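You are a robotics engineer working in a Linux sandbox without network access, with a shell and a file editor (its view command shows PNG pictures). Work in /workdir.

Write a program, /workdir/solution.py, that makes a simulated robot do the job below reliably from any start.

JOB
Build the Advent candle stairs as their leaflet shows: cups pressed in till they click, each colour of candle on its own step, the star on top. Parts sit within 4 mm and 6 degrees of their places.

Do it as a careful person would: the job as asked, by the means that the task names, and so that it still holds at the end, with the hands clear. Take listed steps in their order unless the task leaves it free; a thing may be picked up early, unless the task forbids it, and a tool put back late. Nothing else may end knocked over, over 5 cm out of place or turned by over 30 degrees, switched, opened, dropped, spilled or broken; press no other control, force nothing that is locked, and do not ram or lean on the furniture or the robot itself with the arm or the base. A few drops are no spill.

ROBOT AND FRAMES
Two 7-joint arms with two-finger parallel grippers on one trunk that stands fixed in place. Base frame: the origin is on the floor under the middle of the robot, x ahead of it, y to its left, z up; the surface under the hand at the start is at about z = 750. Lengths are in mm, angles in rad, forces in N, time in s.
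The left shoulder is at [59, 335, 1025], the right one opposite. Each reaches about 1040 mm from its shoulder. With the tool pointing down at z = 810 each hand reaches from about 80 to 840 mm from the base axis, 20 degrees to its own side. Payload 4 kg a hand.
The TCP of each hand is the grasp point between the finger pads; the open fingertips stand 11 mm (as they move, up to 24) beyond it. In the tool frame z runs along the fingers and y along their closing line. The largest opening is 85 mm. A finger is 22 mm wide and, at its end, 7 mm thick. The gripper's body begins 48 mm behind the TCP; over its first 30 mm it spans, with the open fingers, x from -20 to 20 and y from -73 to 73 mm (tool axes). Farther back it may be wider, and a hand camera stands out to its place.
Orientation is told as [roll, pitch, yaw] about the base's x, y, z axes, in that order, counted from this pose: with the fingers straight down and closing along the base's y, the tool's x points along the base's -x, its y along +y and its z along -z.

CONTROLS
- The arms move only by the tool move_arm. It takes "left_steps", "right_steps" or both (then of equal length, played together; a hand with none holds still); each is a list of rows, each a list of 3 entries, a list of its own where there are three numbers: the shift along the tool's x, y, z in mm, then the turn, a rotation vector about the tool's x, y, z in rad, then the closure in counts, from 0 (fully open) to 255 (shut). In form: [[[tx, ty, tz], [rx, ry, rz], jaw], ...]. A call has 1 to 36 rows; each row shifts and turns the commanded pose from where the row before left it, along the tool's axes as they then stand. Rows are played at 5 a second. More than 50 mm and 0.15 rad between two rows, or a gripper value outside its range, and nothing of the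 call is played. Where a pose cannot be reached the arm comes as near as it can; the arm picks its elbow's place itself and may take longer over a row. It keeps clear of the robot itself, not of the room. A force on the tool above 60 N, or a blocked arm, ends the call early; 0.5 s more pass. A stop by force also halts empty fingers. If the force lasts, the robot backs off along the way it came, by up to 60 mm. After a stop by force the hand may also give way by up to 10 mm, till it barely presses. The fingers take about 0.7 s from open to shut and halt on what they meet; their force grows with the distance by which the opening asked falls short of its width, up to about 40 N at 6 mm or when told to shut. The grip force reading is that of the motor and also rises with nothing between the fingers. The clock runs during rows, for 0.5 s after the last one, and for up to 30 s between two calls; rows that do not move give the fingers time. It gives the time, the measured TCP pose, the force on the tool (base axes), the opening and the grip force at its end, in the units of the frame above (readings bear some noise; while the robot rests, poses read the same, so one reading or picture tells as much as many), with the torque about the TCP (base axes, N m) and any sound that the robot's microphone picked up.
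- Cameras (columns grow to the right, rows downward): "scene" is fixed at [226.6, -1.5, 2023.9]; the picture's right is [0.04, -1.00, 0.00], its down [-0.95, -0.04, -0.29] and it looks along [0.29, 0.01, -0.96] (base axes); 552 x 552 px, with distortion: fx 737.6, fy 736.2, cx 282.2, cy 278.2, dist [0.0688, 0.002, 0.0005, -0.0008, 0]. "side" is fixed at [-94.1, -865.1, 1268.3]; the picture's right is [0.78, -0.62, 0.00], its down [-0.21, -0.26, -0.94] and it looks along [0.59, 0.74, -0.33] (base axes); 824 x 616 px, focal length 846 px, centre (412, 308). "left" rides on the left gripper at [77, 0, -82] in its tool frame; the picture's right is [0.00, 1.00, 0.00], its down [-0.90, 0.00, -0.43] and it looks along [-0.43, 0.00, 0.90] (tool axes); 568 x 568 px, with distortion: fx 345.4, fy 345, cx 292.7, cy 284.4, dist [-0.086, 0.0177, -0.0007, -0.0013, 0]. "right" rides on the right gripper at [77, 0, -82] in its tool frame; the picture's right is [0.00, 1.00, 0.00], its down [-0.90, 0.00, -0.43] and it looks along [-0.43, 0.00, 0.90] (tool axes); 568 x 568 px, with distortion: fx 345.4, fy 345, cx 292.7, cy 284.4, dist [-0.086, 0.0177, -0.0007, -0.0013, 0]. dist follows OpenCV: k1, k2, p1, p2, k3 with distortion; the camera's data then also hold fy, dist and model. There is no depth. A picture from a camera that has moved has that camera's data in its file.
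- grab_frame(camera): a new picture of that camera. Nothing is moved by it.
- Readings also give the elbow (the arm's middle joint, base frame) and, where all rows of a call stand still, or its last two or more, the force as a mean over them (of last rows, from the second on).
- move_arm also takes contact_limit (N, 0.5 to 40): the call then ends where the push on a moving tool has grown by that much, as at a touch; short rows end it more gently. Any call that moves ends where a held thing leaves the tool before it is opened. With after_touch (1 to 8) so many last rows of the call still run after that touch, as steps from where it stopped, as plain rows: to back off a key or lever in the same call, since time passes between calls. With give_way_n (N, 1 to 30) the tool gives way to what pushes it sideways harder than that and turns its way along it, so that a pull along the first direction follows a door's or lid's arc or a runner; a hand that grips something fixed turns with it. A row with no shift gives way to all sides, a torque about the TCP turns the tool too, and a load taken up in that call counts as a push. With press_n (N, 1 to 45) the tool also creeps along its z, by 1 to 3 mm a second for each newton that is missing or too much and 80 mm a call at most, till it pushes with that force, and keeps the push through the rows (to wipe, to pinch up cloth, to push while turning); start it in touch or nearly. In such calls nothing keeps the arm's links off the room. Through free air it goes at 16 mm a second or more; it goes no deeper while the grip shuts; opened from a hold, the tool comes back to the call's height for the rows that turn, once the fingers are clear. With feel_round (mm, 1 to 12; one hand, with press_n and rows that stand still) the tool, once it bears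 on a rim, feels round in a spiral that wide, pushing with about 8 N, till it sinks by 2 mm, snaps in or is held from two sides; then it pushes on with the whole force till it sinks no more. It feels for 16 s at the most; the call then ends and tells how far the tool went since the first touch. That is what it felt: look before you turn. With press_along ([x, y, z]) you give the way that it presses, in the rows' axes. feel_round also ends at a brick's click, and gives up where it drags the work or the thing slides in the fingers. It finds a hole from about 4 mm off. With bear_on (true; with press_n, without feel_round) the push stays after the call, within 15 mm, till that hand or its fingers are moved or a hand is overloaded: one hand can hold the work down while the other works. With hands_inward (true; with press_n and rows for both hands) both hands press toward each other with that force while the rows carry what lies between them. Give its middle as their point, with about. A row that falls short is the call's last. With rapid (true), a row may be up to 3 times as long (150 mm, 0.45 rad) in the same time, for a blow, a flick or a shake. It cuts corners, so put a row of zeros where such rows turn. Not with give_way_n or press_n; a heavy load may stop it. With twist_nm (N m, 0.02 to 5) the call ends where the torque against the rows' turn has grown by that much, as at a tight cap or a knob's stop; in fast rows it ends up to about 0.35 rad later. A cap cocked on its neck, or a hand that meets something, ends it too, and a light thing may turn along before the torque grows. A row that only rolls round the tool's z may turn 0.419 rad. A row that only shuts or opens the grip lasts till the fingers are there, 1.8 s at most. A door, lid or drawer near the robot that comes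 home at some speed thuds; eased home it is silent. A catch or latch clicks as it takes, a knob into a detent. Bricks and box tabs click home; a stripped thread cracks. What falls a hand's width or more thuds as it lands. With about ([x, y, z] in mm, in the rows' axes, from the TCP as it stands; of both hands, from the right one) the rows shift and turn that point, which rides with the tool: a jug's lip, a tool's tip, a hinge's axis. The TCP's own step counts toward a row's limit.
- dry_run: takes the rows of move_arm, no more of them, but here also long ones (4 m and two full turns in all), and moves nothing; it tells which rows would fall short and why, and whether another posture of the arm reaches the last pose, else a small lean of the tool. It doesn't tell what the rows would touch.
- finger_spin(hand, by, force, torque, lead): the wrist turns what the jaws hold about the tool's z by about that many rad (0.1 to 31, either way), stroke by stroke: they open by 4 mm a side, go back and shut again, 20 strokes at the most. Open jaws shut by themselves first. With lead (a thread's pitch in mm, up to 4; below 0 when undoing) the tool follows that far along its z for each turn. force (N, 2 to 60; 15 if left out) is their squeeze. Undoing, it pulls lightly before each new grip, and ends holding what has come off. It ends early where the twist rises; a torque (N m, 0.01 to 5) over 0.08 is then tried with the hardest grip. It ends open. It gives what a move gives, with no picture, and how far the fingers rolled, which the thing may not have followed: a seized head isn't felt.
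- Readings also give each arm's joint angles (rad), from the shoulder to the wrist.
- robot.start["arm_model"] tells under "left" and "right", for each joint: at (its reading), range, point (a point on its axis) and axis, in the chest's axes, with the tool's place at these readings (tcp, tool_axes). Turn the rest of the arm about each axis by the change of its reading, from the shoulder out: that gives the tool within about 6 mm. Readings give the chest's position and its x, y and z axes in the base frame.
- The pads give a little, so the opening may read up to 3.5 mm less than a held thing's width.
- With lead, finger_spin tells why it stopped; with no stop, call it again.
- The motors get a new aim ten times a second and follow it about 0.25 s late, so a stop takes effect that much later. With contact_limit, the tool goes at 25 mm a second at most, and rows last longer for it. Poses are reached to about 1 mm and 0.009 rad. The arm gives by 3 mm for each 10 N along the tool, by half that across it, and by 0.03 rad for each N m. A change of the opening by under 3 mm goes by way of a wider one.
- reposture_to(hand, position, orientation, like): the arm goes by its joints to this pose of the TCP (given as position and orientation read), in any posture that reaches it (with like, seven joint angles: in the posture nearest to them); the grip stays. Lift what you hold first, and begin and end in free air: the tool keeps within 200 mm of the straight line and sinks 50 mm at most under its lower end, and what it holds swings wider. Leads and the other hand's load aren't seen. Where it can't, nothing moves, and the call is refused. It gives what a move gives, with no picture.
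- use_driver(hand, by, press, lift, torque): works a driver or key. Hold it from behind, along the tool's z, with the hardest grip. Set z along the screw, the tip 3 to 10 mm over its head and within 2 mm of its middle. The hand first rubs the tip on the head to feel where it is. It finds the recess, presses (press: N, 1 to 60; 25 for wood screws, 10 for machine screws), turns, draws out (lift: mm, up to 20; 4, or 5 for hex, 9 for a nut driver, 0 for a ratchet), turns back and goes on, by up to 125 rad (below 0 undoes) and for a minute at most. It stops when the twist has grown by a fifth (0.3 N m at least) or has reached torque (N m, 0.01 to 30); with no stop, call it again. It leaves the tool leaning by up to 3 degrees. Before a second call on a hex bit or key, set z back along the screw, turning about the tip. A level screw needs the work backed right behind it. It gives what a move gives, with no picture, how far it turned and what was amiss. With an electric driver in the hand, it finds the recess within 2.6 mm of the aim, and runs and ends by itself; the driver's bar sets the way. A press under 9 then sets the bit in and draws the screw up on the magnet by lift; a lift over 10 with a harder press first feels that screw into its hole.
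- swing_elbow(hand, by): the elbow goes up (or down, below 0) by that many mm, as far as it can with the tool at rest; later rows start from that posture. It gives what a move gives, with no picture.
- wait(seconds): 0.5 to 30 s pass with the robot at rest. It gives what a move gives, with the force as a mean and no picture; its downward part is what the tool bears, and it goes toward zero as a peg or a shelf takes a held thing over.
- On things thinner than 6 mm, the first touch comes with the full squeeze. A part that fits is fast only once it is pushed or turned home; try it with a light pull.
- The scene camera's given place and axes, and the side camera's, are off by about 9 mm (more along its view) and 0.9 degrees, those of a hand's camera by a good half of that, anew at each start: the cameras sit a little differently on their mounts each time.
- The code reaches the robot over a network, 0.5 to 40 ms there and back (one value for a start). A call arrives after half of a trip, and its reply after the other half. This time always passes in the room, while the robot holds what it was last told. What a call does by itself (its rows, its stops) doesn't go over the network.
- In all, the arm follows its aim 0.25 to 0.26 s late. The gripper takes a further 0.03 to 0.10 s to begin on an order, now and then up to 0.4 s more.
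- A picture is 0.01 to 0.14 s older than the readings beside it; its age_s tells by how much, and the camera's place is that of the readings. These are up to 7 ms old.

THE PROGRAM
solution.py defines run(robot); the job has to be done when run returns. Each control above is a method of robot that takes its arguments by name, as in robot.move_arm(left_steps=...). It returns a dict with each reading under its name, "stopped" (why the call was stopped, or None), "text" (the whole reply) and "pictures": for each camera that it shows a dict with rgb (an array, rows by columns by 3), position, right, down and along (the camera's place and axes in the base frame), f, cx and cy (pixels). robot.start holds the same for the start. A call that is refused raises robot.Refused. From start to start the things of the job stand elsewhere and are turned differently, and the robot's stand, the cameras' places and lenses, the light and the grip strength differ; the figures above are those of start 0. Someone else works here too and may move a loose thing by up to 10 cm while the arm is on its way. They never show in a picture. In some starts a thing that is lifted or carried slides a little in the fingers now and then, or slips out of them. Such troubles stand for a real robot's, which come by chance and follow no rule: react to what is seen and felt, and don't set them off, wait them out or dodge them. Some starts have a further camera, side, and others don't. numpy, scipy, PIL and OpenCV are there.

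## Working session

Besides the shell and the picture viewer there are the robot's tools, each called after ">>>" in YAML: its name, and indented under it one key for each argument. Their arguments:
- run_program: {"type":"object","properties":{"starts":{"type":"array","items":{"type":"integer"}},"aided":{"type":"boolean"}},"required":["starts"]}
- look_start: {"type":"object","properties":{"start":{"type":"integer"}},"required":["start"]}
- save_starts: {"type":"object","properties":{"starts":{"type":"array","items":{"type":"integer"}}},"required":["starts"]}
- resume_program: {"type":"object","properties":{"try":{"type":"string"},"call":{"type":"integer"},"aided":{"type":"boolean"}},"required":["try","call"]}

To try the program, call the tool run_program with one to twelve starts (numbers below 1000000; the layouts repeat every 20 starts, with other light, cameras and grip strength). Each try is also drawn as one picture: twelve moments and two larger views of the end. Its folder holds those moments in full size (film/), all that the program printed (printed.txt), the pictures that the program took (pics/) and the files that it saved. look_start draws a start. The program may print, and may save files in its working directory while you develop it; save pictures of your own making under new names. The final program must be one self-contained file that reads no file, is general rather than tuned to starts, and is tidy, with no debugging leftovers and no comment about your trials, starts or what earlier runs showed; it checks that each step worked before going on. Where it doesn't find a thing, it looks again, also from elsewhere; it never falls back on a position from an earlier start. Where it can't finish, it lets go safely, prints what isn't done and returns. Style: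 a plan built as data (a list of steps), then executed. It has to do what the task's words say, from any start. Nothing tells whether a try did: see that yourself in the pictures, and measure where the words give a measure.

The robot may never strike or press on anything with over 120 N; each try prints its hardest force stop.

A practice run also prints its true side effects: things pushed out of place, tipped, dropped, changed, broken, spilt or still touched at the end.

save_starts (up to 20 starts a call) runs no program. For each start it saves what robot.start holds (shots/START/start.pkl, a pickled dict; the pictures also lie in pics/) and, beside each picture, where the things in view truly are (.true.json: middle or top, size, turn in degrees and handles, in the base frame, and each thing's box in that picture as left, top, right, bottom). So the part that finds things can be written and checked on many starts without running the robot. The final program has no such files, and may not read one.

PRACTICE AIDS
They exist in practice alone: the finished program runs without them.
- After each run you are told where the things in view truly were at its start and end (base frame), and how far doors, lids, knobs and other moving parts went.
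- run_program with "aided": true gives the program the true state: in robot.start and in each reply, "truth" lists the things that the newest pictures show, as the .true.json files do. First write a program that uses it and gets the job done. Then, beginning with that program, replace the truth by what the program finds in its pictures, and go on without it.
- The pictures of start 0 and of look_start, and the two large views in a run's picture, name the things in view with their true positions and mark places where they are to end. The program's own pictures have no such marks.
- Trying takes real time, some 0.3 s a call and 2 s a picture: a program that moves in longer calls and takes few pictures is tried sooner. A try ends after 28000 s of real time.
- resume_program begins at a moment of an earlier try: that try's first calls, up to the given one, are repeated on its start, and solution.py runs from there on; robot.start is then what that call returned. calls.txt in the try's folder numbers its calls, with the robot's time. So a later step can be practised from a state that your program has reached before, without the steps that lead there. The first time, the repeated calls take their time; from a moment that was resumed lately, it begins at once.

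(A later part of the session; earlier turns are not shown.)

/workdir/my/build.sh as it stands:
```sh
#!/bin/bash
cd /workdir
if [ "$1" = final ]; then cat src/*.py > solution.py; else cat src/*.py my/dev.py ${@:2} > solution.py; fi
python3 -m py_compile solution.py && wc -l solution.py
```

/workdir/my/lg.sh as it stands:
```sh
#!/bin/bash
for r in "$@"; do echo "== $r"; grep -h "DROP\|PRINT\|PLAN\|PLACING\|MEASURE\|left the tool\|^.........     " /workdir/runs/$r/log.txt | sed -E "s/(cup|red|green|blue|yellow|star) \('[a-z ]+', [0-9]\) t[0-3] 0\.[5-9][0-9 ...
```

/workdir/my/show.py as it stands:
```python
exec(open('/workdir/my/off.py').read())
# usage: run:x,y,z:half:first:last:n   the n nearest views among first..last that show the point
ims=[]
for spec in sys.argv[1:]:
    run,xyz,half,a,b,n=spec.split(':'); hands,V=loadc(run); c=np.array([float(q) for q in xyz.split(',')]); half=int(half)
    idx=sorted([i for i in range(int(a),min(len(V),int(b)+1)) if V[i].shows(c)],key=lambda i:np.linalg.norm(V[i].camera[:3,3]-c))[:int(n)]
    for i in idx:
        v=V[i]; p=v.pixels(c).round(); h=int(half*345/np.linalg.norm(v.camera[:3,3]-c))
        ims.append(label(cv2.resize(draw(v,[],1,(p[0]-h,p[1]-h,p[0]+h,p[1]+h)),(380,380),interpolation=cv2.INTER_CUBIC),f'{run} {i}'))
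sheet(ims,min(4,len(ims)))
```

>>> run_program:
  starts: [55,56,57,59,47,49,60,61,62,70]
  aided: true

```text
start 55: the program ran to its end; ended at 573 s after 296 calls; force stops 0; side effects: none; picture: runs/011_start55/film.png
truly, at the start (base frame, mm): stepped holder middle [493.0, -87.0, 786.0], turned -76.0 degrees; advent candle middle [383.0, 169.0, 808.0], turned 104.0 degrees; advent candle middle [516.0, -326.0, 808.0], turned 111.0 degrees; advent candle middle [329.0, 156.0, 808.0], turned 104.0 degrees; advent candle middle [436.0, 182.0, 808.0], turned 104.0 degrees; wooden star middle [441.0, -355.0, 808.0], turned -69.0 degrees; candle cup middle [384.0, -238.0, 768.0], turned -18.0 degrees; candle cup middle [390.0, 6.0, 768.0], turned 16.0 degrees; candle cup middle [290.0, 77.0, 768.0], turned 58.0 degrees; candle cup middle [321.0, -325.0, 768.0], turned 164.0 degrees; star block middle [479.0, -341.0, 765.0], turned -69.0 degrees; mould seal middle [440.0, -490.0, 770.0], turned 90.0 degrees; seal rest middle [440.0, -490.0, 761.0], turned 90.0 degrees; candle block middle [383.0, 169.0, 765.0], turned -76.0 degrees; lower mould half middle [340.0, -530.0, 770.0], turned 90.0 degrees; ball mould leaflet middle [689.0, -640.0, 883.0], turned -90.0 degrees
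truly, at the end (base frame, mm): stepped holder middle [493.0, -87.0, 786.0], turned -76.0 degrees; advent candle middle [469.0, 6.0, 828.0], turned 105.0 degrees; advent candle middle [481.0, -41.0, 840.0], turned 120.0 degrees; advent candle middle [493.0, -88.0, 852.0], turned 104.0 degrees; advent candle middle [505.0, -133.0, 864.0], turned 104.0 degrees; wooden star middle [516.0, -180.0, 850.0], turned -76.0 degrees; candle cup middle [493.0, -87.0, 804.0], turned -18.0 degrees; candle cup middle [481.0, -41.0, 792.0], turned 15.0 degrees; candle cup middle [469.0, 6.0, 780.0], turned 57.0 degrees; candle cup middle [504.0, -134.0, 816.0], turned 119.0 degrees; upper mould half middle [320.0, -650.0, 774.0], turned 90.0 degrees; lower mould half middle [340.0, -530.0, 770.0], turned 90.0 degrees; brown carton back wall middle [390.0, 620.0, 761.0], turned to 178.0 degrees (shut 90.0, open 0.0); wick pin middle [480.0, -779.0, 807.0], turned 90.0 degrees; brown carton back bottom flap middle [306.0, 620.0, 761.0], turned to 0.0 degrees (shut 90.0, open 0.0); brown carton right wall middle [390.0, 590.0, 754.0], turned to 2.0 degrees (shut 90.0, open 0.0)
truly, parts that move: brown carton back wall turns from 90 (shut) to 0 (open) degrees: 178 at the start, 178 to 178 on the way, 178 at the end; brown carton back bottom flap turns from 90 (shut) to 0 (open) degrees: 0 at the start, 0 to 0 on the way, 0 at the end; brown carton right wall turns from 90 (shut) to 0 (open) degrees: 2 at the start, 2 to 2 on the way, 2 at the end; brown carton right bottom flap turns from 90 (shut) to 0 (open) degrees: -0 at the start, -0 to -0 on the way, -0 at the end; brown carton back top flap turns from 90 (shut) to 0 (open) degrees: 0 at the start, 0 to 0 on the way, 0 at the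 end; brown carton right top flap turns from 90 (shut) to 0 (open) degrees: -0 at the start, -0 to -0 on the way, -0 at the end
The candle stairs are built.

start 56: the program ran to its end; ended at 569 s after 303 calls; force stops 0; side effects: none; picture: runs/011_start56/film.png
truly, at the start (base frame, mm): stepped holder middle [550.0, -38.0, 786.0], turned 102.0 degrees; advent candle middle [491.0, 244.0, 808.0], turned 59.0 degrees; advent candle middle [462.0, -278.0, 808.0], turned 88.0 degrees; advent candle middle [444.0, 272.0, 808.0], turned 59.0 degrees; advent candle middle [539.0, 216.0, 808.0], turned 59.0 degrees; wooden star middle [382.0, -276.0, 808.0], turned -92.0 degrees; candle cup middle [295.0, -63.0, 768.0], turned -69.0 degrees; candle cup middle [438.0, -118.0, 768.0], turned -176.0 degrees; candle cup middle [557.0, -277.0, 768.0], turned -89.0 degrees; candle cup middle [435.0, 87.0, 768.0], turned -97.0 degrees; candle block middle [491.0, 244.0, 765.0], turned -121.0 degrees; candle stairs leaflet middle [748.0, 4.0, 883.0], turned -93.0 degrees; star block middle [422.0, -277.0, 765.0], turned -92.0 degrees; cup block middle [360.0, -30.0, 761.0], turned -90.0 degrees; red tape gun middle [458.0, 437.0, 779.0], turned 5.0 degrees; mould seal middle [490.0, -440.0, 770.0], turned 90.0 degrees
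truly, at the end (base frame, mm): stepped holder middle [550.0, -38.0, 786.0], turned 102.0 degrees; advent candle middle [570.0, -132.0, 828.0], turned 42.0 degrees; advent candle middle [560.0, -86.0, 840.0], turned 87.0 degrees; advent candle middle [549.0, -38.0, 852.0], turned 57.0 degrees; advent candle middle [540.0, 9.0, 864.0], turned 57.0 degrees; wooden star middle [529.0, 56.0, 850.0], turned -78.0 degrees; candle cup middle [550.0, -38.0, 804.0], turned -116.0 degrees; candle cup middle [560.0, -85.0, 792.0], turned -179.0 degrees; candle cup middle [570.0, -132.0, 780.0], turned -92.0 degrees; candle cup middle [540.0, 9.0, 816.0], turned -101.0 degrees; upper mould half middle [370.0, -600.0, 774.0], turned 90.0 degrees; wick pin middle [530.0, -729.0, 807.0], turned 90.0 degrees; lower mould half middle [390.0, -480.0, 770.0], turned 90.0 degrees; red tape gun middle [458.0, 437.0, 779.0], turned 5.0 degrees; brown carton right top flap middle [520.0, 640.0, 754.0], turned to -0.0 degrees (shut 90.0, open 0.0); brown carton back top flap middle [524.0, 670.0, 761.0], turned to 0.0 degrees (shut 90.0, open 0.0)
truly, parts that move: brown carton back wall turns from 90 (shut) to 0 (open) degrees: 178 at the start, 178 to 178 on the way, 178 at the end; brown carton right wall turns from 90 (shut) to 0 (open) degrees: 2 at the start, 2 to 2 on the way, 2 at the end; brown carton right top flap turns from 90 (shut) to 0 (open) degrees: -0 at the start, -0 to -0 on the way, -0 at the end; brown carton back top flap turns from 90 (shut) to 0 (open) degrees: 0 at the start, 0 to 0 on the way, 0 at the end; brown carton back bottom flap turns from 90 (shut) to 0 (open) degrees: 0 at the start, 0 to 0 on the way, 0 at the end; brown carton right bottom flap turns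 from 90 (shut) to 0 (open) degrees: -0 at the start, -0 to -0 on the way, -0 at the end
The candle stairs are built.

start 57: the program ran to its end; ended at 556 s after 289 calls; force stops 0; side effects: none; picture: runs/011_start57/film.png
truly, at the start (base frame, mm): stepped holder middle [494.0, 31.0, 786.0], turned 108.0 degrees; advent candle middle [471.0, 212.0, 808.0], turned 98.0 degrees; advent candle middle [549.0, -195.0, 808.0], turned 112.0 degrees; advent candle middle [417.0, 205.0, 808.0], turned 98.0 degrees; advent candle middle [525.0, 220.0, 808.0], turned 98.0 degrees; wooden star middle [474.0, -224.0, 808.0], turned -68.0 degrees; candle cup middle [294.0, 233.0, 768.0], turned 164.0 degrees; candle cup middle [383.0, 299.0, 768.0], turned -10.0 degrees; candle cup middle [380.0, 87.0, 768.0], turned 105.0 degrees; candle cup middle [391.0, -171.0, 768.0], turned 91.0 degrees; candle block middle [471.0, 212.0, 765.0], turned -82.0 degrees; red tape gun middle [408.0, 487.0, 779.0], turned 5.0 degrees; star block middle [511.0, -210.0, 765.0], turned -68.0 degrees; candle stairs leaflet middle [712.0, 14.0, 883.0], turned -89.0 degrees; cup block middle [310.0, 20.0, 761.0], turned -90.0 degrees
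truly, at the end (base frame, mm): stepped holder middle [494.0, 31.0, 786.0], turned 108.0 degrees; advent candle middle [524.0, -60.0, 828.0], turned 92.0 degrees; advent candle middle [509.0, -14.0, 840.0], turned 123.0 degrees; advent candle middle [495.0, 31.0, 852.0], turned 93.0 degrees; advent candle middle [480.0, 78.0, 864.0], turned 92.0 degrees; wooden star middle [465.0, 123.0, 850.0], turned -72.0 degrees; candle cup middle [494.0, 31.0, 804.0], turned -118.0 degrees; candle cup middle [480.0, 77.0, 816.0], turned -9.0 degrees; candle cup middle [509.0, -14.0, 792.0], turned 33.0 degrees; candle cup middle [523.0, -60.0, 780.0], turned 93.0 degrees; wick pin middle [480.0, -679.0, 807.0], turned 90.0 degrees; upper mould half middle [320.0, -550.0, 774.0], turned 90.0 degrees; red tape gun middle [408.0, 487.0, 779.0], turned 5.0 degrees; pin block middle [480.0, -680.0, 767.0], turned -90.0 degrees; lower mould half middle [340.0, -430.0, 770.0], turned 90.0 degrees; mould seal middle [440.0, -390.0, 770.0], turned 90.0 degrees
truly, parts that move: brown carton right wall turns from 90 (shut) to 0 (open) degrees: 2 at the start, 2 to 2 on the way, 2 at the end; brown carton back wall turns from 90 (shut) to 0 (open) degrees: 178 at the start, 178 to 178 on the way, 178 at the end
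The candle stairs are built.

start 59: the program ran to its end; ended at 681 s after 342 calls; force stops 0; side effects: none; picture: runs/011_start59/film.png
truly, at the start (base frame, mm): stepped holder middle [564.0, 15.0, 786.0], turned -99.0 degrees; advent candle middle [456.0, 219.0, 808.0], turned 114.0 degrees; advent candle middle [642.0, -206.0, 808.0], turned 83.0 degrees; advent candle middle [406.0, 197.0, 808.0], turned 114.0 degrees; advent candle middle [507.0, 241.0, 808.0], turned 114.0 degrees; wooden star middle [563.0, -196.0, 808.0], turned -97.0 degrees; candle cup middle [478.0, -94.0, 768.0], turned -179.0 degrees; candle cup middle [465.0, -302.0, 768.0], turned 178.0 degrees; candle cup middle [469.0, 121.0, 768.0], turned -5.0 degrees; candle cup middle [485.0, -244.0, 768.0], turned 95.0 degrees; candle block middle [456.0, 219.0, 765.0], turned -66.0 degrees; red tape gun middle [508.0, 437.0, 779.0], turned 5.0 degrees; cup block middle [410.0, -30.0, 761.0], turned -90.0 degrees; star block middle [602.0, -201.0, 765.0], turned -97.0 degrees; mould seal middle [540.0, -440.0, 770.0], turned 90.0 degrees; seal rest middle [540.0, -440.0, 761.0], turned 90.0 degrees
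truly, at the end (base frame, mm): stepped holder middle [564.0, 14.0, 786.0], turned -99.0 degrees; advent candle middle [578.0, 109.0, 828.0], turned 112.0 degrees; advent candle middle [570.0, 61.0, 840.0], turned 82.0 degrees; advent candle middle [564.0, 14.0, 852.0], turned 110.0 degrees; advent candle middle [557.0, -34.0, 864.0], turned 112.0 degrees; wooden star middle [549.0, -81.0, 850.0], turned -99.0 degrees; candle cup middle [571.0, 61.0, 792.0], turned -128.0 degrees; candle cup middle [557.0, -34.0, 816.0], turned -175.0 degrees; candle cup middle [578.0, 109.0, 780.0], turned 1.0 degrees; candle cup middle [564.0, 14.0, 804.0], turned 34.0 degrees; upper mould half middle [420.0, -600.0, 774.0], turned 90.0 degrees; brown carton back bottom flap middle [406.0, 670.0, 761.0], turned to 0.0 degrees (shut 90.0, open 0.0); brown carton right bottom flap middle [410.0, 640.0, 754.0], turned to -0.0 degrees (shut 90.0, open 0.0); lower mould half middle [440.0, -480.0, 770.0], turned 90.0 degrees; wick pin middle [580.0, -729.0, 807.0], turned 90.0 degrees; brown carton back wall middle [490.0, 670.0, 761.0], turned to 178.0 degrees (shut 90.0, open 0.0)
truly, parts that move: brown carton back bottom flap turns from 90 (shut) to 0 (open) degrees: 0 at the start, 0 to 0 on the way, 0 at the end; brown carton right bottom flap turns from 90 (shut) to 0 (open) degrees: -0 at the start, -0 to -0 on the way, -0 at the end; brown carton back wall turns from 90 (shut) to 0 (open) degrees: 178 at the start, 178 to 178 on the way, 178 at the end; brown carton right wall turns from 90 (shut) to 0 (open) degrees: 2 at the start, 2 to 2 on the way, 2 at the end
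cup on step 3: the cup is not where it was seen
The candle stairs are built.

start 47: the program ran to its end; ended at 586 s after 308 calls; force stops 0; side effects: none; picture: runs/011_start47/film.png
truly, at the start (base frame, mm): stepped holder middle [501.0, -58.0, 786.0], turned -79.0 degrees; advent candle middle [395.0, 159.0, 808.0], turned 112.0 degrees; advent candle middle [494.0, -275.0, 808.0], turned 95.0 degrees; advent candle middle [344.0, 138.0, 808.0], turned 112.0 degrees; advent candle middle [446.0, 180.0, 808.0], turned 112.0 degrees; wooden star middle [414.0, -282.0, 808.0], turned -85.0 degrees; candle cup middle [321.0, 298.0, 768.0], turned -105.0 degrees; candle cup middle [556.0, 228.0, 768.0], turned 174.0 degrees; candle cup middle [279.0, -206.0, 768.0], turned -64.0 degrees; candle cup middle [330.0, -311.0, 768.0], turned -52.0 degrees; star block middle [454.0, -278.0, 765.0], turned -85.0 degrees; mould seal middle [440.0, -440.0, 770.0], turned 90.0 degrees; candle block middle [395.0, 159.0, 765.0], turned -68.0 degrees; seal rest middle [440.0, -440.0, 761.0], turned 90.0 degrees; lower mould half middle [340.0, -480.0, 770.0], turned 90.0 degrees; red tape gun middle [408.0, 437.0, 779.0], turned 5.0 degrees
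truly, at the end (base frame, mm): stepped holder middle [501.0, -59.0, 786.0], turned -80.0 degrees; advent candle middle [483.0, 36.0, 828.0], turned 115.0 degrees; advent candle middle [492.0, -12.0, 840.0], turned 100.0 degrees; advent candle middle [501.0, -59.0, 852.0], turned 115.0 degrees; advent candle middle [510.0, -106.0, 864.0], turned 115.0 degrees; wooden star middle [518.0, -154.0, 850.0], turned -80.0 degrees; candle cup middle [484.0, 36.0, 780.0], turned -20.0 degrees; candle cup middle [492.0, -12.0, 792.0], turned 169.0 degrees; candle cup middle [501.0, -59.0, 804.0], turned -142.0 degrees; candle cup middle [509.0, -106.0, 816.0], turned -120.0 degrees; wick pin middle [480.0, -729.0, 807.0], turned 90.0 degrees; upper mould half middle [320.0, -600.0, 774.0], turned 90.0 degrees; brown carton back wall middle [390.0, 670.0, 761.0], turned to 178.0 degrees (shut 90.0, open 0.0); brown carton right wall middle [390.0, 640.0, 754.0], turned to 2.0 degrees (shut 90.0, open 0.0); lower mould half middle [340.0, -480.0, 770.0], turned 90.0 degrees; brown carton back bottom flap middle [306.0, 670.0, 761.0], turned to 0.0 degrees (shut 90.0, open 0.0)
truly, parts that move: brown carton back wall turns from 90 (shut) to 0 (open) degrees: 178 at the start, 178 to 178 on the way, 178 at the end; brown carton right wall turns from 90 (shut) to 0 (open) degrees: 2 at the start, 2 to 2 on the way, 2 at the end; brown carton back bottom flap turns from 90 (shut) to 0 (open) degrees: 0 at the start, 0 to 0 on the way, 0 at the end; brown carton right bottom flap turns from 90 (shut) to 0 (open) degrees: -0 at the start, -0 to -0 on the way, -0 at the end
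The candle stairs are built.

start 49: the program ran to its end; ended at 579 s after 308 calls; force stops 0; side effects: none; picture: runs/011_start49/film.png
truly, at the start (base frame, mm): stepped holder middle [470.0, -30.0, 786.0], turned -90.0 degrees; advent candle middle [473.0, 149.0, 808.0], turned 84.0 degrees; advent candle middle [414.0, -275.0, 808.0], turned 85.0 degrees; advent candle middle [418.0, 155.0, 808.0], turned 84.0 degrees; advent candle middle [528.0, 144.0, 808.0], turned 84.0 degrees; wooden star middle [334.0, -268.0, 808.0], turned -95.0 degrees; candle cup middle [330.0, -182.0, 768.0], turned -98.0 degrees; candle cup middle [541.0, -41.0, 768.0], turned 88.0 degrees; candle cup middle [382.0, 39.0, 768.0], turned -25.0 degrees; candle cup middle [272.0, 143.0, 768.0], turned -171.0 degrees; candle block middle [473.0, 149.0, 765.0], turned -96.0 degrees; star block middle [374.0, -271.0, 765.0], turned -95.0 degrees; mould seal middle [440.0, -440.0, 770.0], turned 90.0 degrees; seal rest middle [440.0, -440.0, 761.0], turned 90.0 degrees; lower mould half middle [340.0, -480.0, 770.0], turned 90.0 degrees; cup block middle [310.0, -30.0, 761.0], turned -90.0 degrees
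truly, at the end (base frame, mm): stepped holder middle [470.0, -30.0, 786.0], turned -90.0 degrees; advent candle middle [469.0, 66.0, 828.0], turned 90.0 degrees; advent candle middle [470.0, 18.0, 840.0], turned 90.0 degrees; advent candle middle [470.0, -30.0, 852.0], turned 90.0 degrees; advent candle middle [470.0, -78.0, 864.0], turned 75.0 degrees; wooden star middle [470.0, -126.0, 850.0], turned -89.0 degrees; candle cup middle [470.0, -78.0, 816.0], turned -96.0 degrees; candle cup middle [470.0, -30.0, 804.0], turned 12.0 degrees; candle cup middle [469.0, 18.0, 792.0], turned -24.0 degrees; candle cup middle [469.0, 66.0, 780.0], turned -170.0 degrees; wick pin middle [480.0, -729.0, 807.0], turned 90.0 degrees; upper mould half middle [320.0, -600.0, 774.0], turned 90.0 degrees; lower mould half middle [340.0, -480.0, 770.0], turned 90.0 degrees; red tape gun middle [408.0, 437.0, 779.0], turned 5.0 degrees; mould seal middle [440.0, -440.0, 770.0], turned 90.0 degrees; seal rest middle [440.0, -440.0, 761.0], turned 90.0 degrees
truly, parts that move: brown carton right top flap turns from 90 (shut) to 0 (open) degrees: -0 at the start, -0 to -0 on the way, -0 at the end; brown carton back top flap turns from 90 (shut) to 0 (open) degrees: 0 at the start, 0 to 0 on the way, 0 at the end; brown carton back wall turns from 90 (shut) to 0 (open) degrees: 178 at the start, 178 to 178 on the way, 178 at the end
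The candle stairs are built.

start 60: the program ran to its end; ended at 570 s after 291 calls; force stops 0; side effects: none; picture: runs/011_start60/film.png
truly, at the start (base frame, mm): stepped holder middle [611.0, -47.0, 786.0], turned -87.0 degrees; advent candle middle [581.0, 240.0, 808.0], turned 73.0 degrees; advent candle middle [674.0, -251.0, 808.0], turned 97.0 degrees; advent candle middle [528.0, 256.0, 808.0], turned 73.0 degrees; advent candle middle [633.0, 224.0, 808.0], turned 73.0 degrees; wooden star middle [594.0, -261.0, 808.0], turned -83.0 degrees; candle cup middle [659.0, 132.0, 768.0], turned -110.0 degrees; candle cup middle [431.0, 216.0, 768.0], turned -176.0 degrees; candle cup middle [399.0, -35.0, 768.0], turned -101.0 degrees; candle cup middle [464.0, -234.0, 768.0], turned -142.0 degrees; candle block middle [581.0, 240.0, 765.0], turned -107.0 degrees; cup block middle [460.0, -30.0, 761.0], turned -90.0 degrees; red tape gun middle [558.0, 437.0, 779.0], turned 5.0 degrees; star block middle [634.0, -256.0, 765.0], turned -83.0 degrees
truly, at the end (base frame, mm): stepped holder middle [611.0, -47.0, 786.0], turned -87.0 degrees; advent candle middle [606.0, 48.0, 828.0], turned 78.0 degrees; advent candle middle [609.0, 1.0, 840.0], turned 108.0 degrees; advent candle middle [611.0, -47.0, 852.0], turned 77.0 degrees; advent candle middle [614.0, -95.0, 864.0], turned 63.0 degrees; wooden star middle [616.0, -143.0, 850.0], turned -87.0 degrees; candle cup middle [609.0, 1.0, 792.0], turned -120.0 degrees; candle cup middle [606.0, 49.0, 780.0], turned -174.0 degrees; candle cup middle [611.0, -47.0, 804.0], turned -25.0 degrees; candle cup middle [614.0, -95.0, 816.0], turned -138.0 degrees; upper mould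 half middle [470.0, -600.0, 774.0], turned 90.0 degrees; brown carton back bottom flap middle [456.0, 670.0, 761.0], turned to 0.0 degrees (shut 90.0, open 0.0); lower mould half middle [490.0, -480.0, 770.0], turned 90.0 degrees; brown carton back wall middle [540.0, 670.0, 761.0], turned to 178.0 degrees (shut 90.0, open 0.0); brown carton right wall middle [540.0, 640.0, 754.0], turned to 2.0 degrees (shut 90.0, open 0.0); wick pin middle [630.0, -729.0, 807.0], turned 90.0 degrees
truly, parts that move: brown carton back bottom flap turns from 90 (shut) to 0 (open) degrees: 0 at the start, 0 to 0 on the way, 0 at the end; brown carton back wall turns from 90 (shut) to 0 (open) degrees: 178 at the start, 178 to 178 on the way, 178 at the end; brown carton right wall turns from 90 (shut) to 0 (open) degrees: 2 at the start, 2 to 2 on the way, 2 at the end; brown carton right top flap turns from 90 (shut) to 0 (open) degrees: -0 at the start, -0 to -0 on the way, -0 at the end; brown carton right bottom flap turns from 90 (shut) to 0 (open) degrees: -0 at the start, -0 to -0 on the way, -0 at the end
The candle stairs are built.

start 61: the program ran to its end; ended at 559 s after 308 calls; force stops 0; side effects: none; picture: runs/011_start61/film.png
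truly, at the start (base frame, mm): stepped holder middle [618.0, 80.0, 786.0], turned 96.0 degrees; advent candle middle [493.0, 331.0, 808.0], turned 77.0 degrees; advent candle middle [618.0, -110.0, 808.0], turned 109.0 degrees; advent candle middle [439.0, 344.0, 808.0], turned 77.0 degrees; advent candle middle [546.0, 318.0, 808.0], turned 77.0 degrees; wooden star middle [542.0, -135.0, 808.0], turned -71.0 degrees; candle cup middle [372.0, -185.0, 768.0], turned -121.0 degrees; candle cup middle [344.0, 22.0, 768.0], turned -32.0 degrees; candle cup middle [512.0, 126.0, 768.0], turned -79.0 degrees; candle cup middle [538.0, -241.0, 768.0], turned 117.0 degrees; star block middle [580.0, -122.0, 765.0], turned -71.0 degrees; cup block middle [410.0, 70.0, 761.0], turned -90.0 degrees; candle block middle [493.0, 331.0, 765.0], turned -103.0 degrees; mould seal middle [540.0, -340.0, 770.0], turned 90.0 degrees; seal rest middle [540.0, -340.0, 761.0], turned 90.0 degrees
truly, at the end (base frame, mm): stepped holder middle [619.0, 80.0, 786.0], turned 97.0 degrees; advent candle middle [631.0, -16.0, 828.0], turned 82.0 degrees; advent candle middle [624.0, 32.0, 840.0], turned 138.0 degrees; advent candle middle [619.0, 79.0, 852.0], turned 81.0 degrees; advent candle middle [613.0, 127.0, 864.0], turned 55.0 degrees; wooden star middle [608.0, 175.0, 850.0], turned -84.0 degrees; candle cup middle [624.0, 32.0, 792.0], turned 166.0 degrees; candle cup middle [619.0, 80.0, 804.0], turned -100.0 degrees; candle cup middle [613.0, 128.0, 816.0], turned -104.0 degrees; candle cup middle [630.0, -15.0, 780.0], turned 137.0 degrees; wick pin middle [580.0, -629.0, 807.0], turned 90.0 degrees; upper mould half middle [420.0, -500.0, 774.0], turned 90.0 degrees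; red tape gun middle [508.0, 537.0, 779.0], turned 5.0 degrees; pin block middle [580.0, -630.0, 767.0], turned -90.0 degrees; lower mould half middle [440.0, -380.0, 770.0], turned 90.0 degrees; candle block middle [493.0, 331.0, 765.0], turned -103.0 degrees
truly, parts that move: brown carton right top flap turns from 90 (shut) to 0 (open) degrees: -0 at the start, -0 to -0 on the way, -0 at the end
The candle stairs are built.

start 62: the program ran to its end; ended at 641 s after 340 calls; force stops 0; side effects: none; picture: runs/011_start62/film.png
truly, at the start (base frame, mm): stepped holder middle [531.0, -183.0, 786.0], turned -90.0 degrees; advent candle middle [381.0, 122.0, 808.0], turned 84.0 degrees; advent candle middle [397.0, -259.0, 808.0], turned 114.0 degrees; advent candle middle [326.0, 128.0, 808.0], turned 84.0 degrees; advent candle middle [436.0, 117.0, 808.0], turned 84.0 degrees; wooden star middle [324.0, -291.0, 808.0], turned -66.0 degrees; candle cup middle [452.0, -95.0, 768.0], turned 46.0 degrees; candle cup middle [465.0, -3.0, 768.0], turned 130.0 degrees; candle cup middle [244.0, -2.0, 768.0], turned -59.0 degrees; candle cup middle [417.0, -166.0, 768.0], turned -35.0 degrees; mould seal middle [440.0, -490.0, 770.0], turned 90.0 degrees; seal rest middle [440.0, -490.0, 761.0], turned 90.0 degrees; lower mould half middle [340.0, -530.0, 770.0], turned 90.0 degrees; ball mould leaflet middle [689.0, -640.0, 883.0], turned -90.0 degrees; candle block middle [381.0, 122.0, 765.0], turned -96.0 degrees; star block middle [361.0, -275.0, 765.0], turned -66.0 degrees
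truly, at the end (base frame, mm): stepped holder middle [531.0, -183.0, 786.0], turned -90.0 degrees; advent candle middle [531.0, -88.0, 828.0], turned 74.0 degrees; advent candle middle [532.0, -137.0, 840.0], turned 120.0 degrees; advent candle middle [532.0, -184.0, 852.0], turned 90.0 degrees; advent candle middle [531.0, -232.0, 864.0], turned 101.0 degrees; wooden star middle [531.0, -279.0, 850.0], turned -91.0 degrees; candle cup middle [531.0, -183.0, 804.0], turned 46.0 degrees; candle cup middle [532.0, -88.0, 780.0], turned 128.0 degrees; candle cup middle [532.0, -136.0, 792.0], turned -59.0 degrees; candle cup middle [531.0, -231.0, 816.0], turned -37.0 degrees; upper mould half middle [320.0, -650.0, 774.0], turned 90.0 degrees; lower mould half middle [340.0, -530.0, 770.0], turned 90.0 degrees; brown carton back wall middle [390.0, 620.0, 761.0], turned to 178.0 degrees (shut 90.0, open 0.0); wick pin middle [480.0, -779.0, 807.0], turned 90.0 degrees; brown carton right wall middle [390.0, 590.0, 754.0], turned to 2.0 degrees (shut 90.0, open 0.0); mould seal middle [440.0, -490.0, 770.0], turned 90.0 degrees
truly, parts that move: brown carton back wall turns from 90 (shut) to 0 (open) degrees: 178 at the start, 178 to 178 on the way, 178 at the end; brown carton right wall turns from 90 (shut) to 0 (open) degrees: 2 at the start, 2 to 2 on the way, 2 at the end; brown carton back top flap turns from 90 (shut) to 0 (open) degrees: 0 at the start, 0 to 0 on the way, 0 at the end; brown carton right top flap turns from 90 (shut) to 0 (open) degrees: -0 at the start, -0 to -0 on the way, -0 at the end
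cup on step 2: the cup has slipped out of the right hand
The candle stairs are built.

start 70: the program ran to its end; ended at 542 s after 291 calls; force stops 0; side effects: none; picture: runs/011_start70/film.png
truly, at the start (base frame, mm): stepped holder middle [539.0, 126.0, 786.0], turned 96.0 degrees; advent candle middle [579.0, 319.0, 808.0], turned 79.0 degrees; advent candle middle [501.0, -85.0, 808.0], turned 96.0 degrees; advent candle middle [525.0, 330.0, 808.0], turned 79.0 degrees; advent candle middle [633.0, 309.0, 808.0], turned 79.0 degrees; wooden star middle [421.0, -94.0, 808.0], turned -84.0 degrees; candle cup middle [398.0, 301.0, 768.0], turned 43.0 degrees; candle cup middle [672.0, 19.0, 768.0], turned 100.0 degrees; candle cup middle [576.0, 461.0, 768.0], turned -160.0 degrees; candle cup middle [343.0, 174.0, 768.0], turned 78.0 degrees; star block middle [461.0, -90.0, 765.0], turned -84.0 degrees; cup block middle [410.0, 120.0, 761.0], turned -90.0 degrees; candle block middle [579.0, 319.0, 765.0], turned -101.0 degrees; red tape gun middle [508.0, 587.0, 779.0], turned 5.0 degrees
truly, at the end (base frame, mm): stepped holder middle [539.0, 126.0, 786.0], turned 96.0 degrees; advent candle middle [550.0, 30.0, 828.0], turned 81.0 degrees; advent candle middle [544.0, 79.0, 840.0], turned 96.0 degrees; advent candle middle [540.0, 126.0, 852.0], turned 81.0 degrees; advent candle middle [534.0, 173.0, 864.0], turned 81.0 degrees; wooden star middle [528.0, 222.0, 850.0], turned -84.0 degrees; candle cup middle [539.0, 126.0, 804.0], turned 49.0 degrees; candle cup middle [550.0, 31.0, 780.0], turned 92.0 degrees; candle cup middle [534.0, 174.0, 816.0], turned -157.0 degrees; candle cup middle [544.0, 78.0,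 792.0], turned 160.0 degrees; wick pin middle [579.0, -579.0, 807.0], turned 90.0 degrees; upper mould half middle [420.0, -450.0, 774.0], turned 90.0 degrees; red tape gun middle [508.0, 587.0, 779.0], turned 5.0 degrees; pin block middle [580.0, -580.0, 767.0], turned -90.0 degrees; lower mould half middle [440.0, -330.0, 770.0], turned 90.0 degrees
truly, parts that move: brown carton right bottom flap turns from 90 (shut) to 0 (open) degrees: -0 at the start, -0 to -0 on the way, -0 at the end; brown carton back bottom flap turns from 90 (shut) to 0 (open) degrees: 0 at the start, 0 to 0 on the way, 0 at the end; brown carton right top flap turns from 90 (shut) to 0 (open) degrees: -0 at the start, -0 to -0 on the way, -0 at the end; brown carton right wall turns from 90 (shut) to 0 (open) degrees: 2 at the start, 2 to 2 on the way, 2 at the end; brown carton back top flap turns from 90 (shut) to 0 (open) degrees: 0 at the start, 0 to 0 on the way, 0 at the end
The candle stairs are built.
```

```bash
cd /workdir; my/build.sh final; cp solution.py my/final_v1.py; grep -h "MEASURE\|PRINT\|dry:\|out of reach" runs/011_*/log.txt | cut -c1-170; for r in runs/011_*; do echo $r probes $(grep -c "feel 4.0" $r/log.txt) reads $(grep READ $r/log.txt | awk '{print $4}' | tr '\n' ' '); done
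```

```text
1815 solution.py
[ 521.9] MEASURE #56 d[0.18 0.07 0.03] r[-0.03  0.01 -0.  ] sup 0.67 err [ 0.4  -0.06 -0.34] tilt 0.2/0 cpu 1.8
[ 586.2] PRINT The candle stairs are built.
[ 515.8] MEASURE #56 d[-0.17  0.06 -0.32] r[-0.02 -0.18 -0.  ] sup 0.69 err [ 0.3  -0.37 -0.22] tilt 0.4/0 cpu 1.8
[ 578.5] PRINT The candle stairs are built.
[ 509.2] MEASURE #56 d[ 1.31  0.04 -1.73] r[ 0.01  0.09 -0.01] sup 0.61 err [ 0.28  0.63 -0.37] tilt 0.3/0 cpu 1.8
[ 573.4] PRINT The candle stairs are built.
[ 514.9] MEASURE #56 d[ 0.16  0.05 -0.72] r[-0.02  0.13 -0.  ] sup 0.68 err [ 0.09 -0.29  0.75] tilt 7.4/7 cpu 1.4
[ 569.1] PRINT The candle stairs are built.
[ 498.9] MEASURE #55 d[ 0.75 -0.04 -0.37] r[ 0.02  0.21 -0.  ] sup 0.61 err [-0.42  0.17  0.35] tilt 7.4/8 cpu 1.8
[ 555.9] PRINT The candle stairs are built.
[ 233.0] PRINT cup on step 3: the cup is not where it was seen
[ 330.4] MEASURE #34 d[ 0.53  0.02 -0.29] r[-0.01 -0.42 -0.  ] sup 0.53 err [-0.02 -0.01  1.2 ] tilt 15.2/15 cpu 1.7
[ 611.9] MEASURE #66 d[0.24 0.06 0.04] r[-0.03  0.43 -0.01] sup 0.64 err [-0.05  0.32  0.42] tilt 8.1/8 cpu 1.6
[ 681.4] PRINT The candle stairs are built.
[ 508.0] MEASURE #55 d[0.32 0.02 0.9 ] r[-0.02  0.32 -0.01] sup 0.64 err [-0.05 -0.21 -0.88] tilt 0.3/0 cpu 1.5
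[ 569.9] PRINT The candle stairs are built.
[ 506.1] MEASURE #56 d[-0.79 -0.03  1.15] r[ 0.02 -1.01 -0.01] sup 0.53 err [ 0.2   0.25 -0.74] tilt 16.1/15 cpu 1.9
[ 559.4] PRINT The candle stairs are built.
[ 186.7] PRINT cup on step 2: the cup has slipped out of the right hand
[ 583.0] MEASURE #63 d[-0.9   0.12 -0.37] r[-0.03 -1.18  0.  ] sup 0.62 err [ 0.15 -0.62  0.59] tilt 8.3/8 cpu 1.2
[ 641.4] PRINT The candle stairs are built.
[ 486.0] MEASURE #55 d[ 0.04 -0.06  0.83] r[ 0.04 -0.11  0.01] sup 0.72 err [ 0.02 -0.37 -0.45] tilt 7.3/8 cpu 1.8
[ 541.5] PRINT The candle stairs are built.
runs/011_start47 probes 11 reads 6 6
runs/011_start49 probes 10 reads 6 6
runs/011_start55 probes 11 reads 6 6
runs/011_start56 probes 10 reads 6 6
runs/011_start57 probes 9 reads 6 6
runs/011_start59 probes 10 reads 6 6 6
runs/011_start60 probes 9 reads 6 6
runs/011_start61 probes 10 reads 6 6
runs/011_start62 probes 9 reads 6 6 6
runs/011_start70 probes 9 reads 6 6
```

View /workdir/runs/011_start62/film.png

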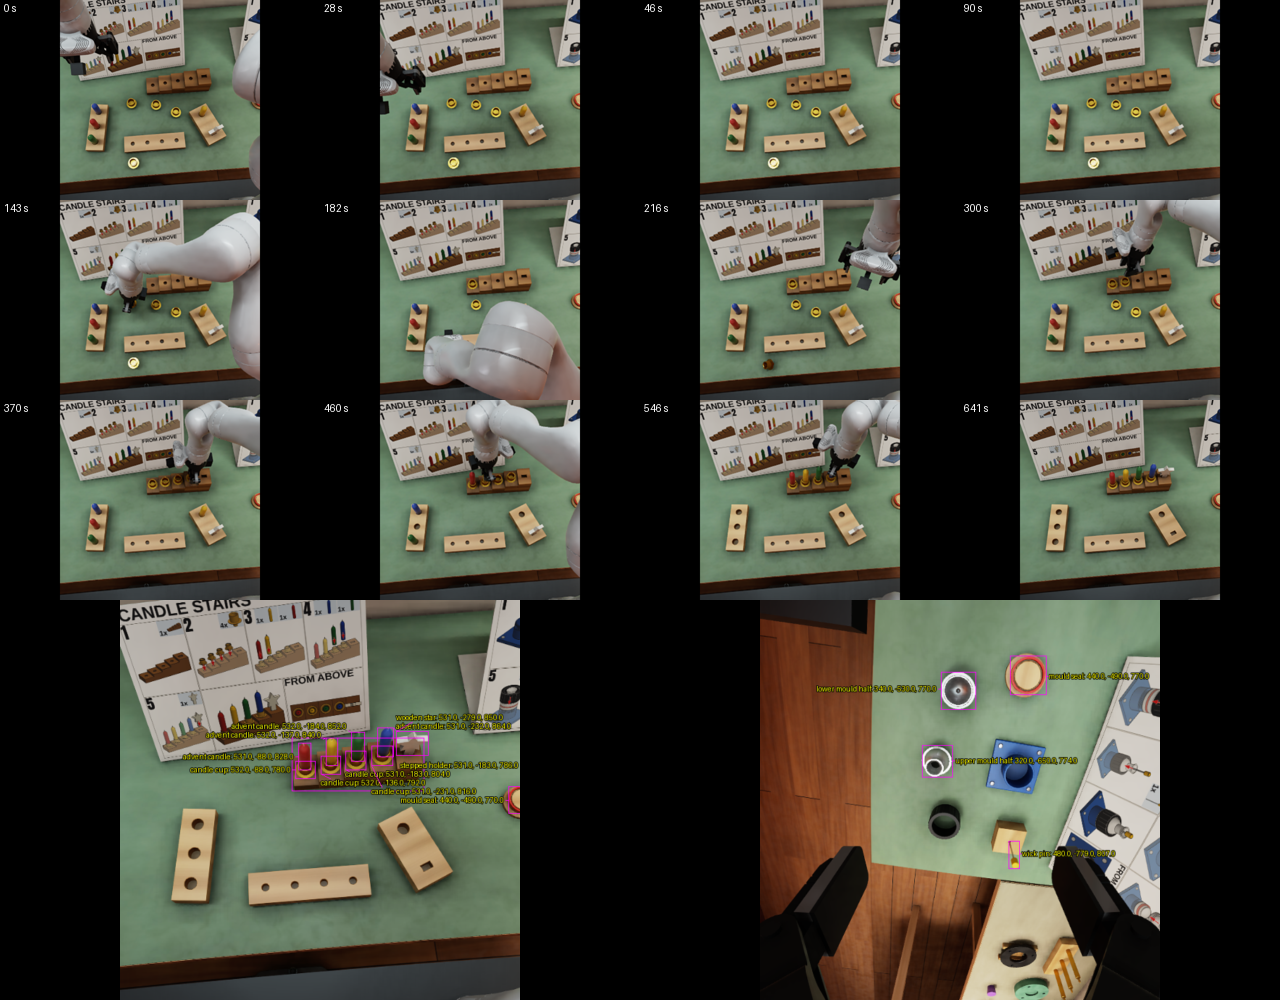

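```bash
cd /workdir; my/lg.sh 010_start46 010_start50 010_start43 | head -90; grep -h READ runs/010_start46/log.txt runs/010_start50/log.txt runs/010_start43/log.txt| cut -c1-40
```

```text
== 010_start46
[126] ! the cup is not where it was seen
[160] cup [267 -186 768] t0 0.69; cup [396 -13 768] t0 0.67; cup [496 -189 768] t0 0.64; cup [296 147 766] t47 0.61
[160] PLAN cup at [296 146 766] tilt 47 -> H0 right cost 10 w26/44 h28 lean -15
[218] DROP cup at [483 79 900] step 5/5
[260] cup [396 -13 768] t0 0.66; cup [496 -190 768] t0 0.63; cup [266 -186 768] t0 0.61; cup [484 86 790] t47 0.41
[260] PLAN cup at [483 86 790] tilt 47 -> H0 left cost 10 w26/44 h28 lean 15
[301] ! the cup is not where it was seen
[336] cup [396 -13 768] t0 0.67; cup [266 -186 768] t0 0.66; cup [496 -190 768] t0 0.63
[393] ! the cup met something above the holder
 ^^^^^^^^^^^^^^^^^^^^^^^^^^^^^^^^^^^^^^
== 010_start50
[145] DROP cup at [672 18 900 ] step 1/3
[184] cup [672 19 768] t0 0.63; cup [398 300 768] t0 0.62; cup [343 174 768] t0 0.59; cup [576 460 768] t0 0.58
[382] MEASURE
[594] DROP blue at [583 241 975] step 2/3
[739] PLAN none for blue at [574 233 800]
[739] ! there is no way to take hold of the candle
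[869] blue [568 229 800] t0 0.58
[869] PLAN blue at [567 229 800 ] tilt 0 -> [408 312 750] left cost 32 w20/36 h82 lean -53
[903] ! the candle is not where it was seen
[943] blue [569 230 800] t0 0.59
[943] PLAN blue at [568 230 800 ] tilt 0 -> [408 312 750] left cost 32 w20/36 h82 lean -53
[977] ! the candle is not where it was seen
[1114] PLAN none for blue at [574 233 800]
[1114] ! there is no way to take hold of the candle
 ^^^^^^^^^^^^^^^^^^^^^^^^^^^^^^^^^^^^^^
== 010_start43
[132] DROP cup at [290 135 900 ] step 1/4
[170] cup [569 73 768] t0 0.69; cup [584 -66 768] t0 0.68; cup [306 140 766] t47 0.66; cup [466 -261 768] t0 0.63
[170] PLAN cup at [305 140 766] tilt 47 -> ('cup block', 'cup', 3) right cost 40 w26/44 h29 lean 82
[248] PLAN cup at [304 139 766] tilt 47 -> [537 309 753] left cost 37 w26/44 h29 lean -82
[260] PLAN cup at [305 140 766] tilt 47 -> [314 362 753] right cost 36 w26/44 h29 lean -82
[336] PLAN cup at [305 140 766] tilt 47 -> [537 309 753] left cost 38 w26/44 h29 lean -82
[416] cup [532 298 766] t47 0.66; cup [569 73 768] t0 0.65; cup [584 -66 768] t0 0.64; cup [466 -261 768] t0 0.60
[416] PLAN cup at [531 297 766] tilt 47 -> H0 left cost 9 w26/44 h29 lean -22
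[848] DROP star at [449 -70 981 ] step 2/3
[890] star [430 -19 756] t90 0.60
[890] PLAN none for star at [430 -18 756 ]
[938] PLAN shoved
[974] star [423 5 756] t90 0.59
[974] PLAN none for star at [423 5 756 ]
[1022] PLAN shoved
[1054] star [430 -25 756] t90 0.62
[1054] PLAN none for star at [430 -24 756 ]
[1100] PLAN shoved
[1132] star [424 4 756] t90 0.60
[1132] PLAN none for star at [423 4 756 ]
[1181] PLAN shoved
 ^^^^^^^^^^^^^^^^^^^^^^^^^^^^^^^^^^^^^^
[  86.5] READ 6 views to #11 cpu 61.1 le
[ 160.6] READ 6 views to #19 cpu 54.1 le
[ 260.0] READ 6 views to #27 cpu 74.1 le
[ 336.9] READ 6 views to #35 cpu 76.6 le
[  99.2] READ 6 views to #11 cpu 64.2 le
[ 184.0] READ 6 views to #19 cpu 40.8 le
[ 631.7] READ 6 views to #66 cpu 37.4 le
[ 691.0] READ 14 views to #74 cpu 66.8 l
[ 808.2] READ 6 views to #84 cpu 34.9 le
[ 869.2] READ 14 views to #92 cpu 49.7 l
[ 943.1] READ 6 views to #99 cpu 37.3 le
[1008.1] READ 6 views to #106 cpu 27.4 l
[1066.2] READ 14 views to #114 cpu 40.9 
[  88.0] READ 6 views to #11 cpu 81.5 le
[ 170.0] READ 6 views to #19 cpu 44.4 le
[ 416.6] READ 6 views to #31 cpu 60.0 le
[ 890.0] READ 6 views to #79 cpu 54.4 le
[ 974.0] READ 6 views to #85 cpu 30.9 le
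[1054.2] READ 6 views to #91 cpu 46.7 le
[1132.9] READ 6 views to #97 cpu 37.0 le
```

```bash
cd /workdir; python3 my/show.py 010_start46:487,92,788:70:22:35:4 010_start50:574,234,801:100:61:90:4 010_start43:430,-20,756:170:74:79:2  010_start43:305,140,766:120:14:19:2
```

```text
(no output)
```

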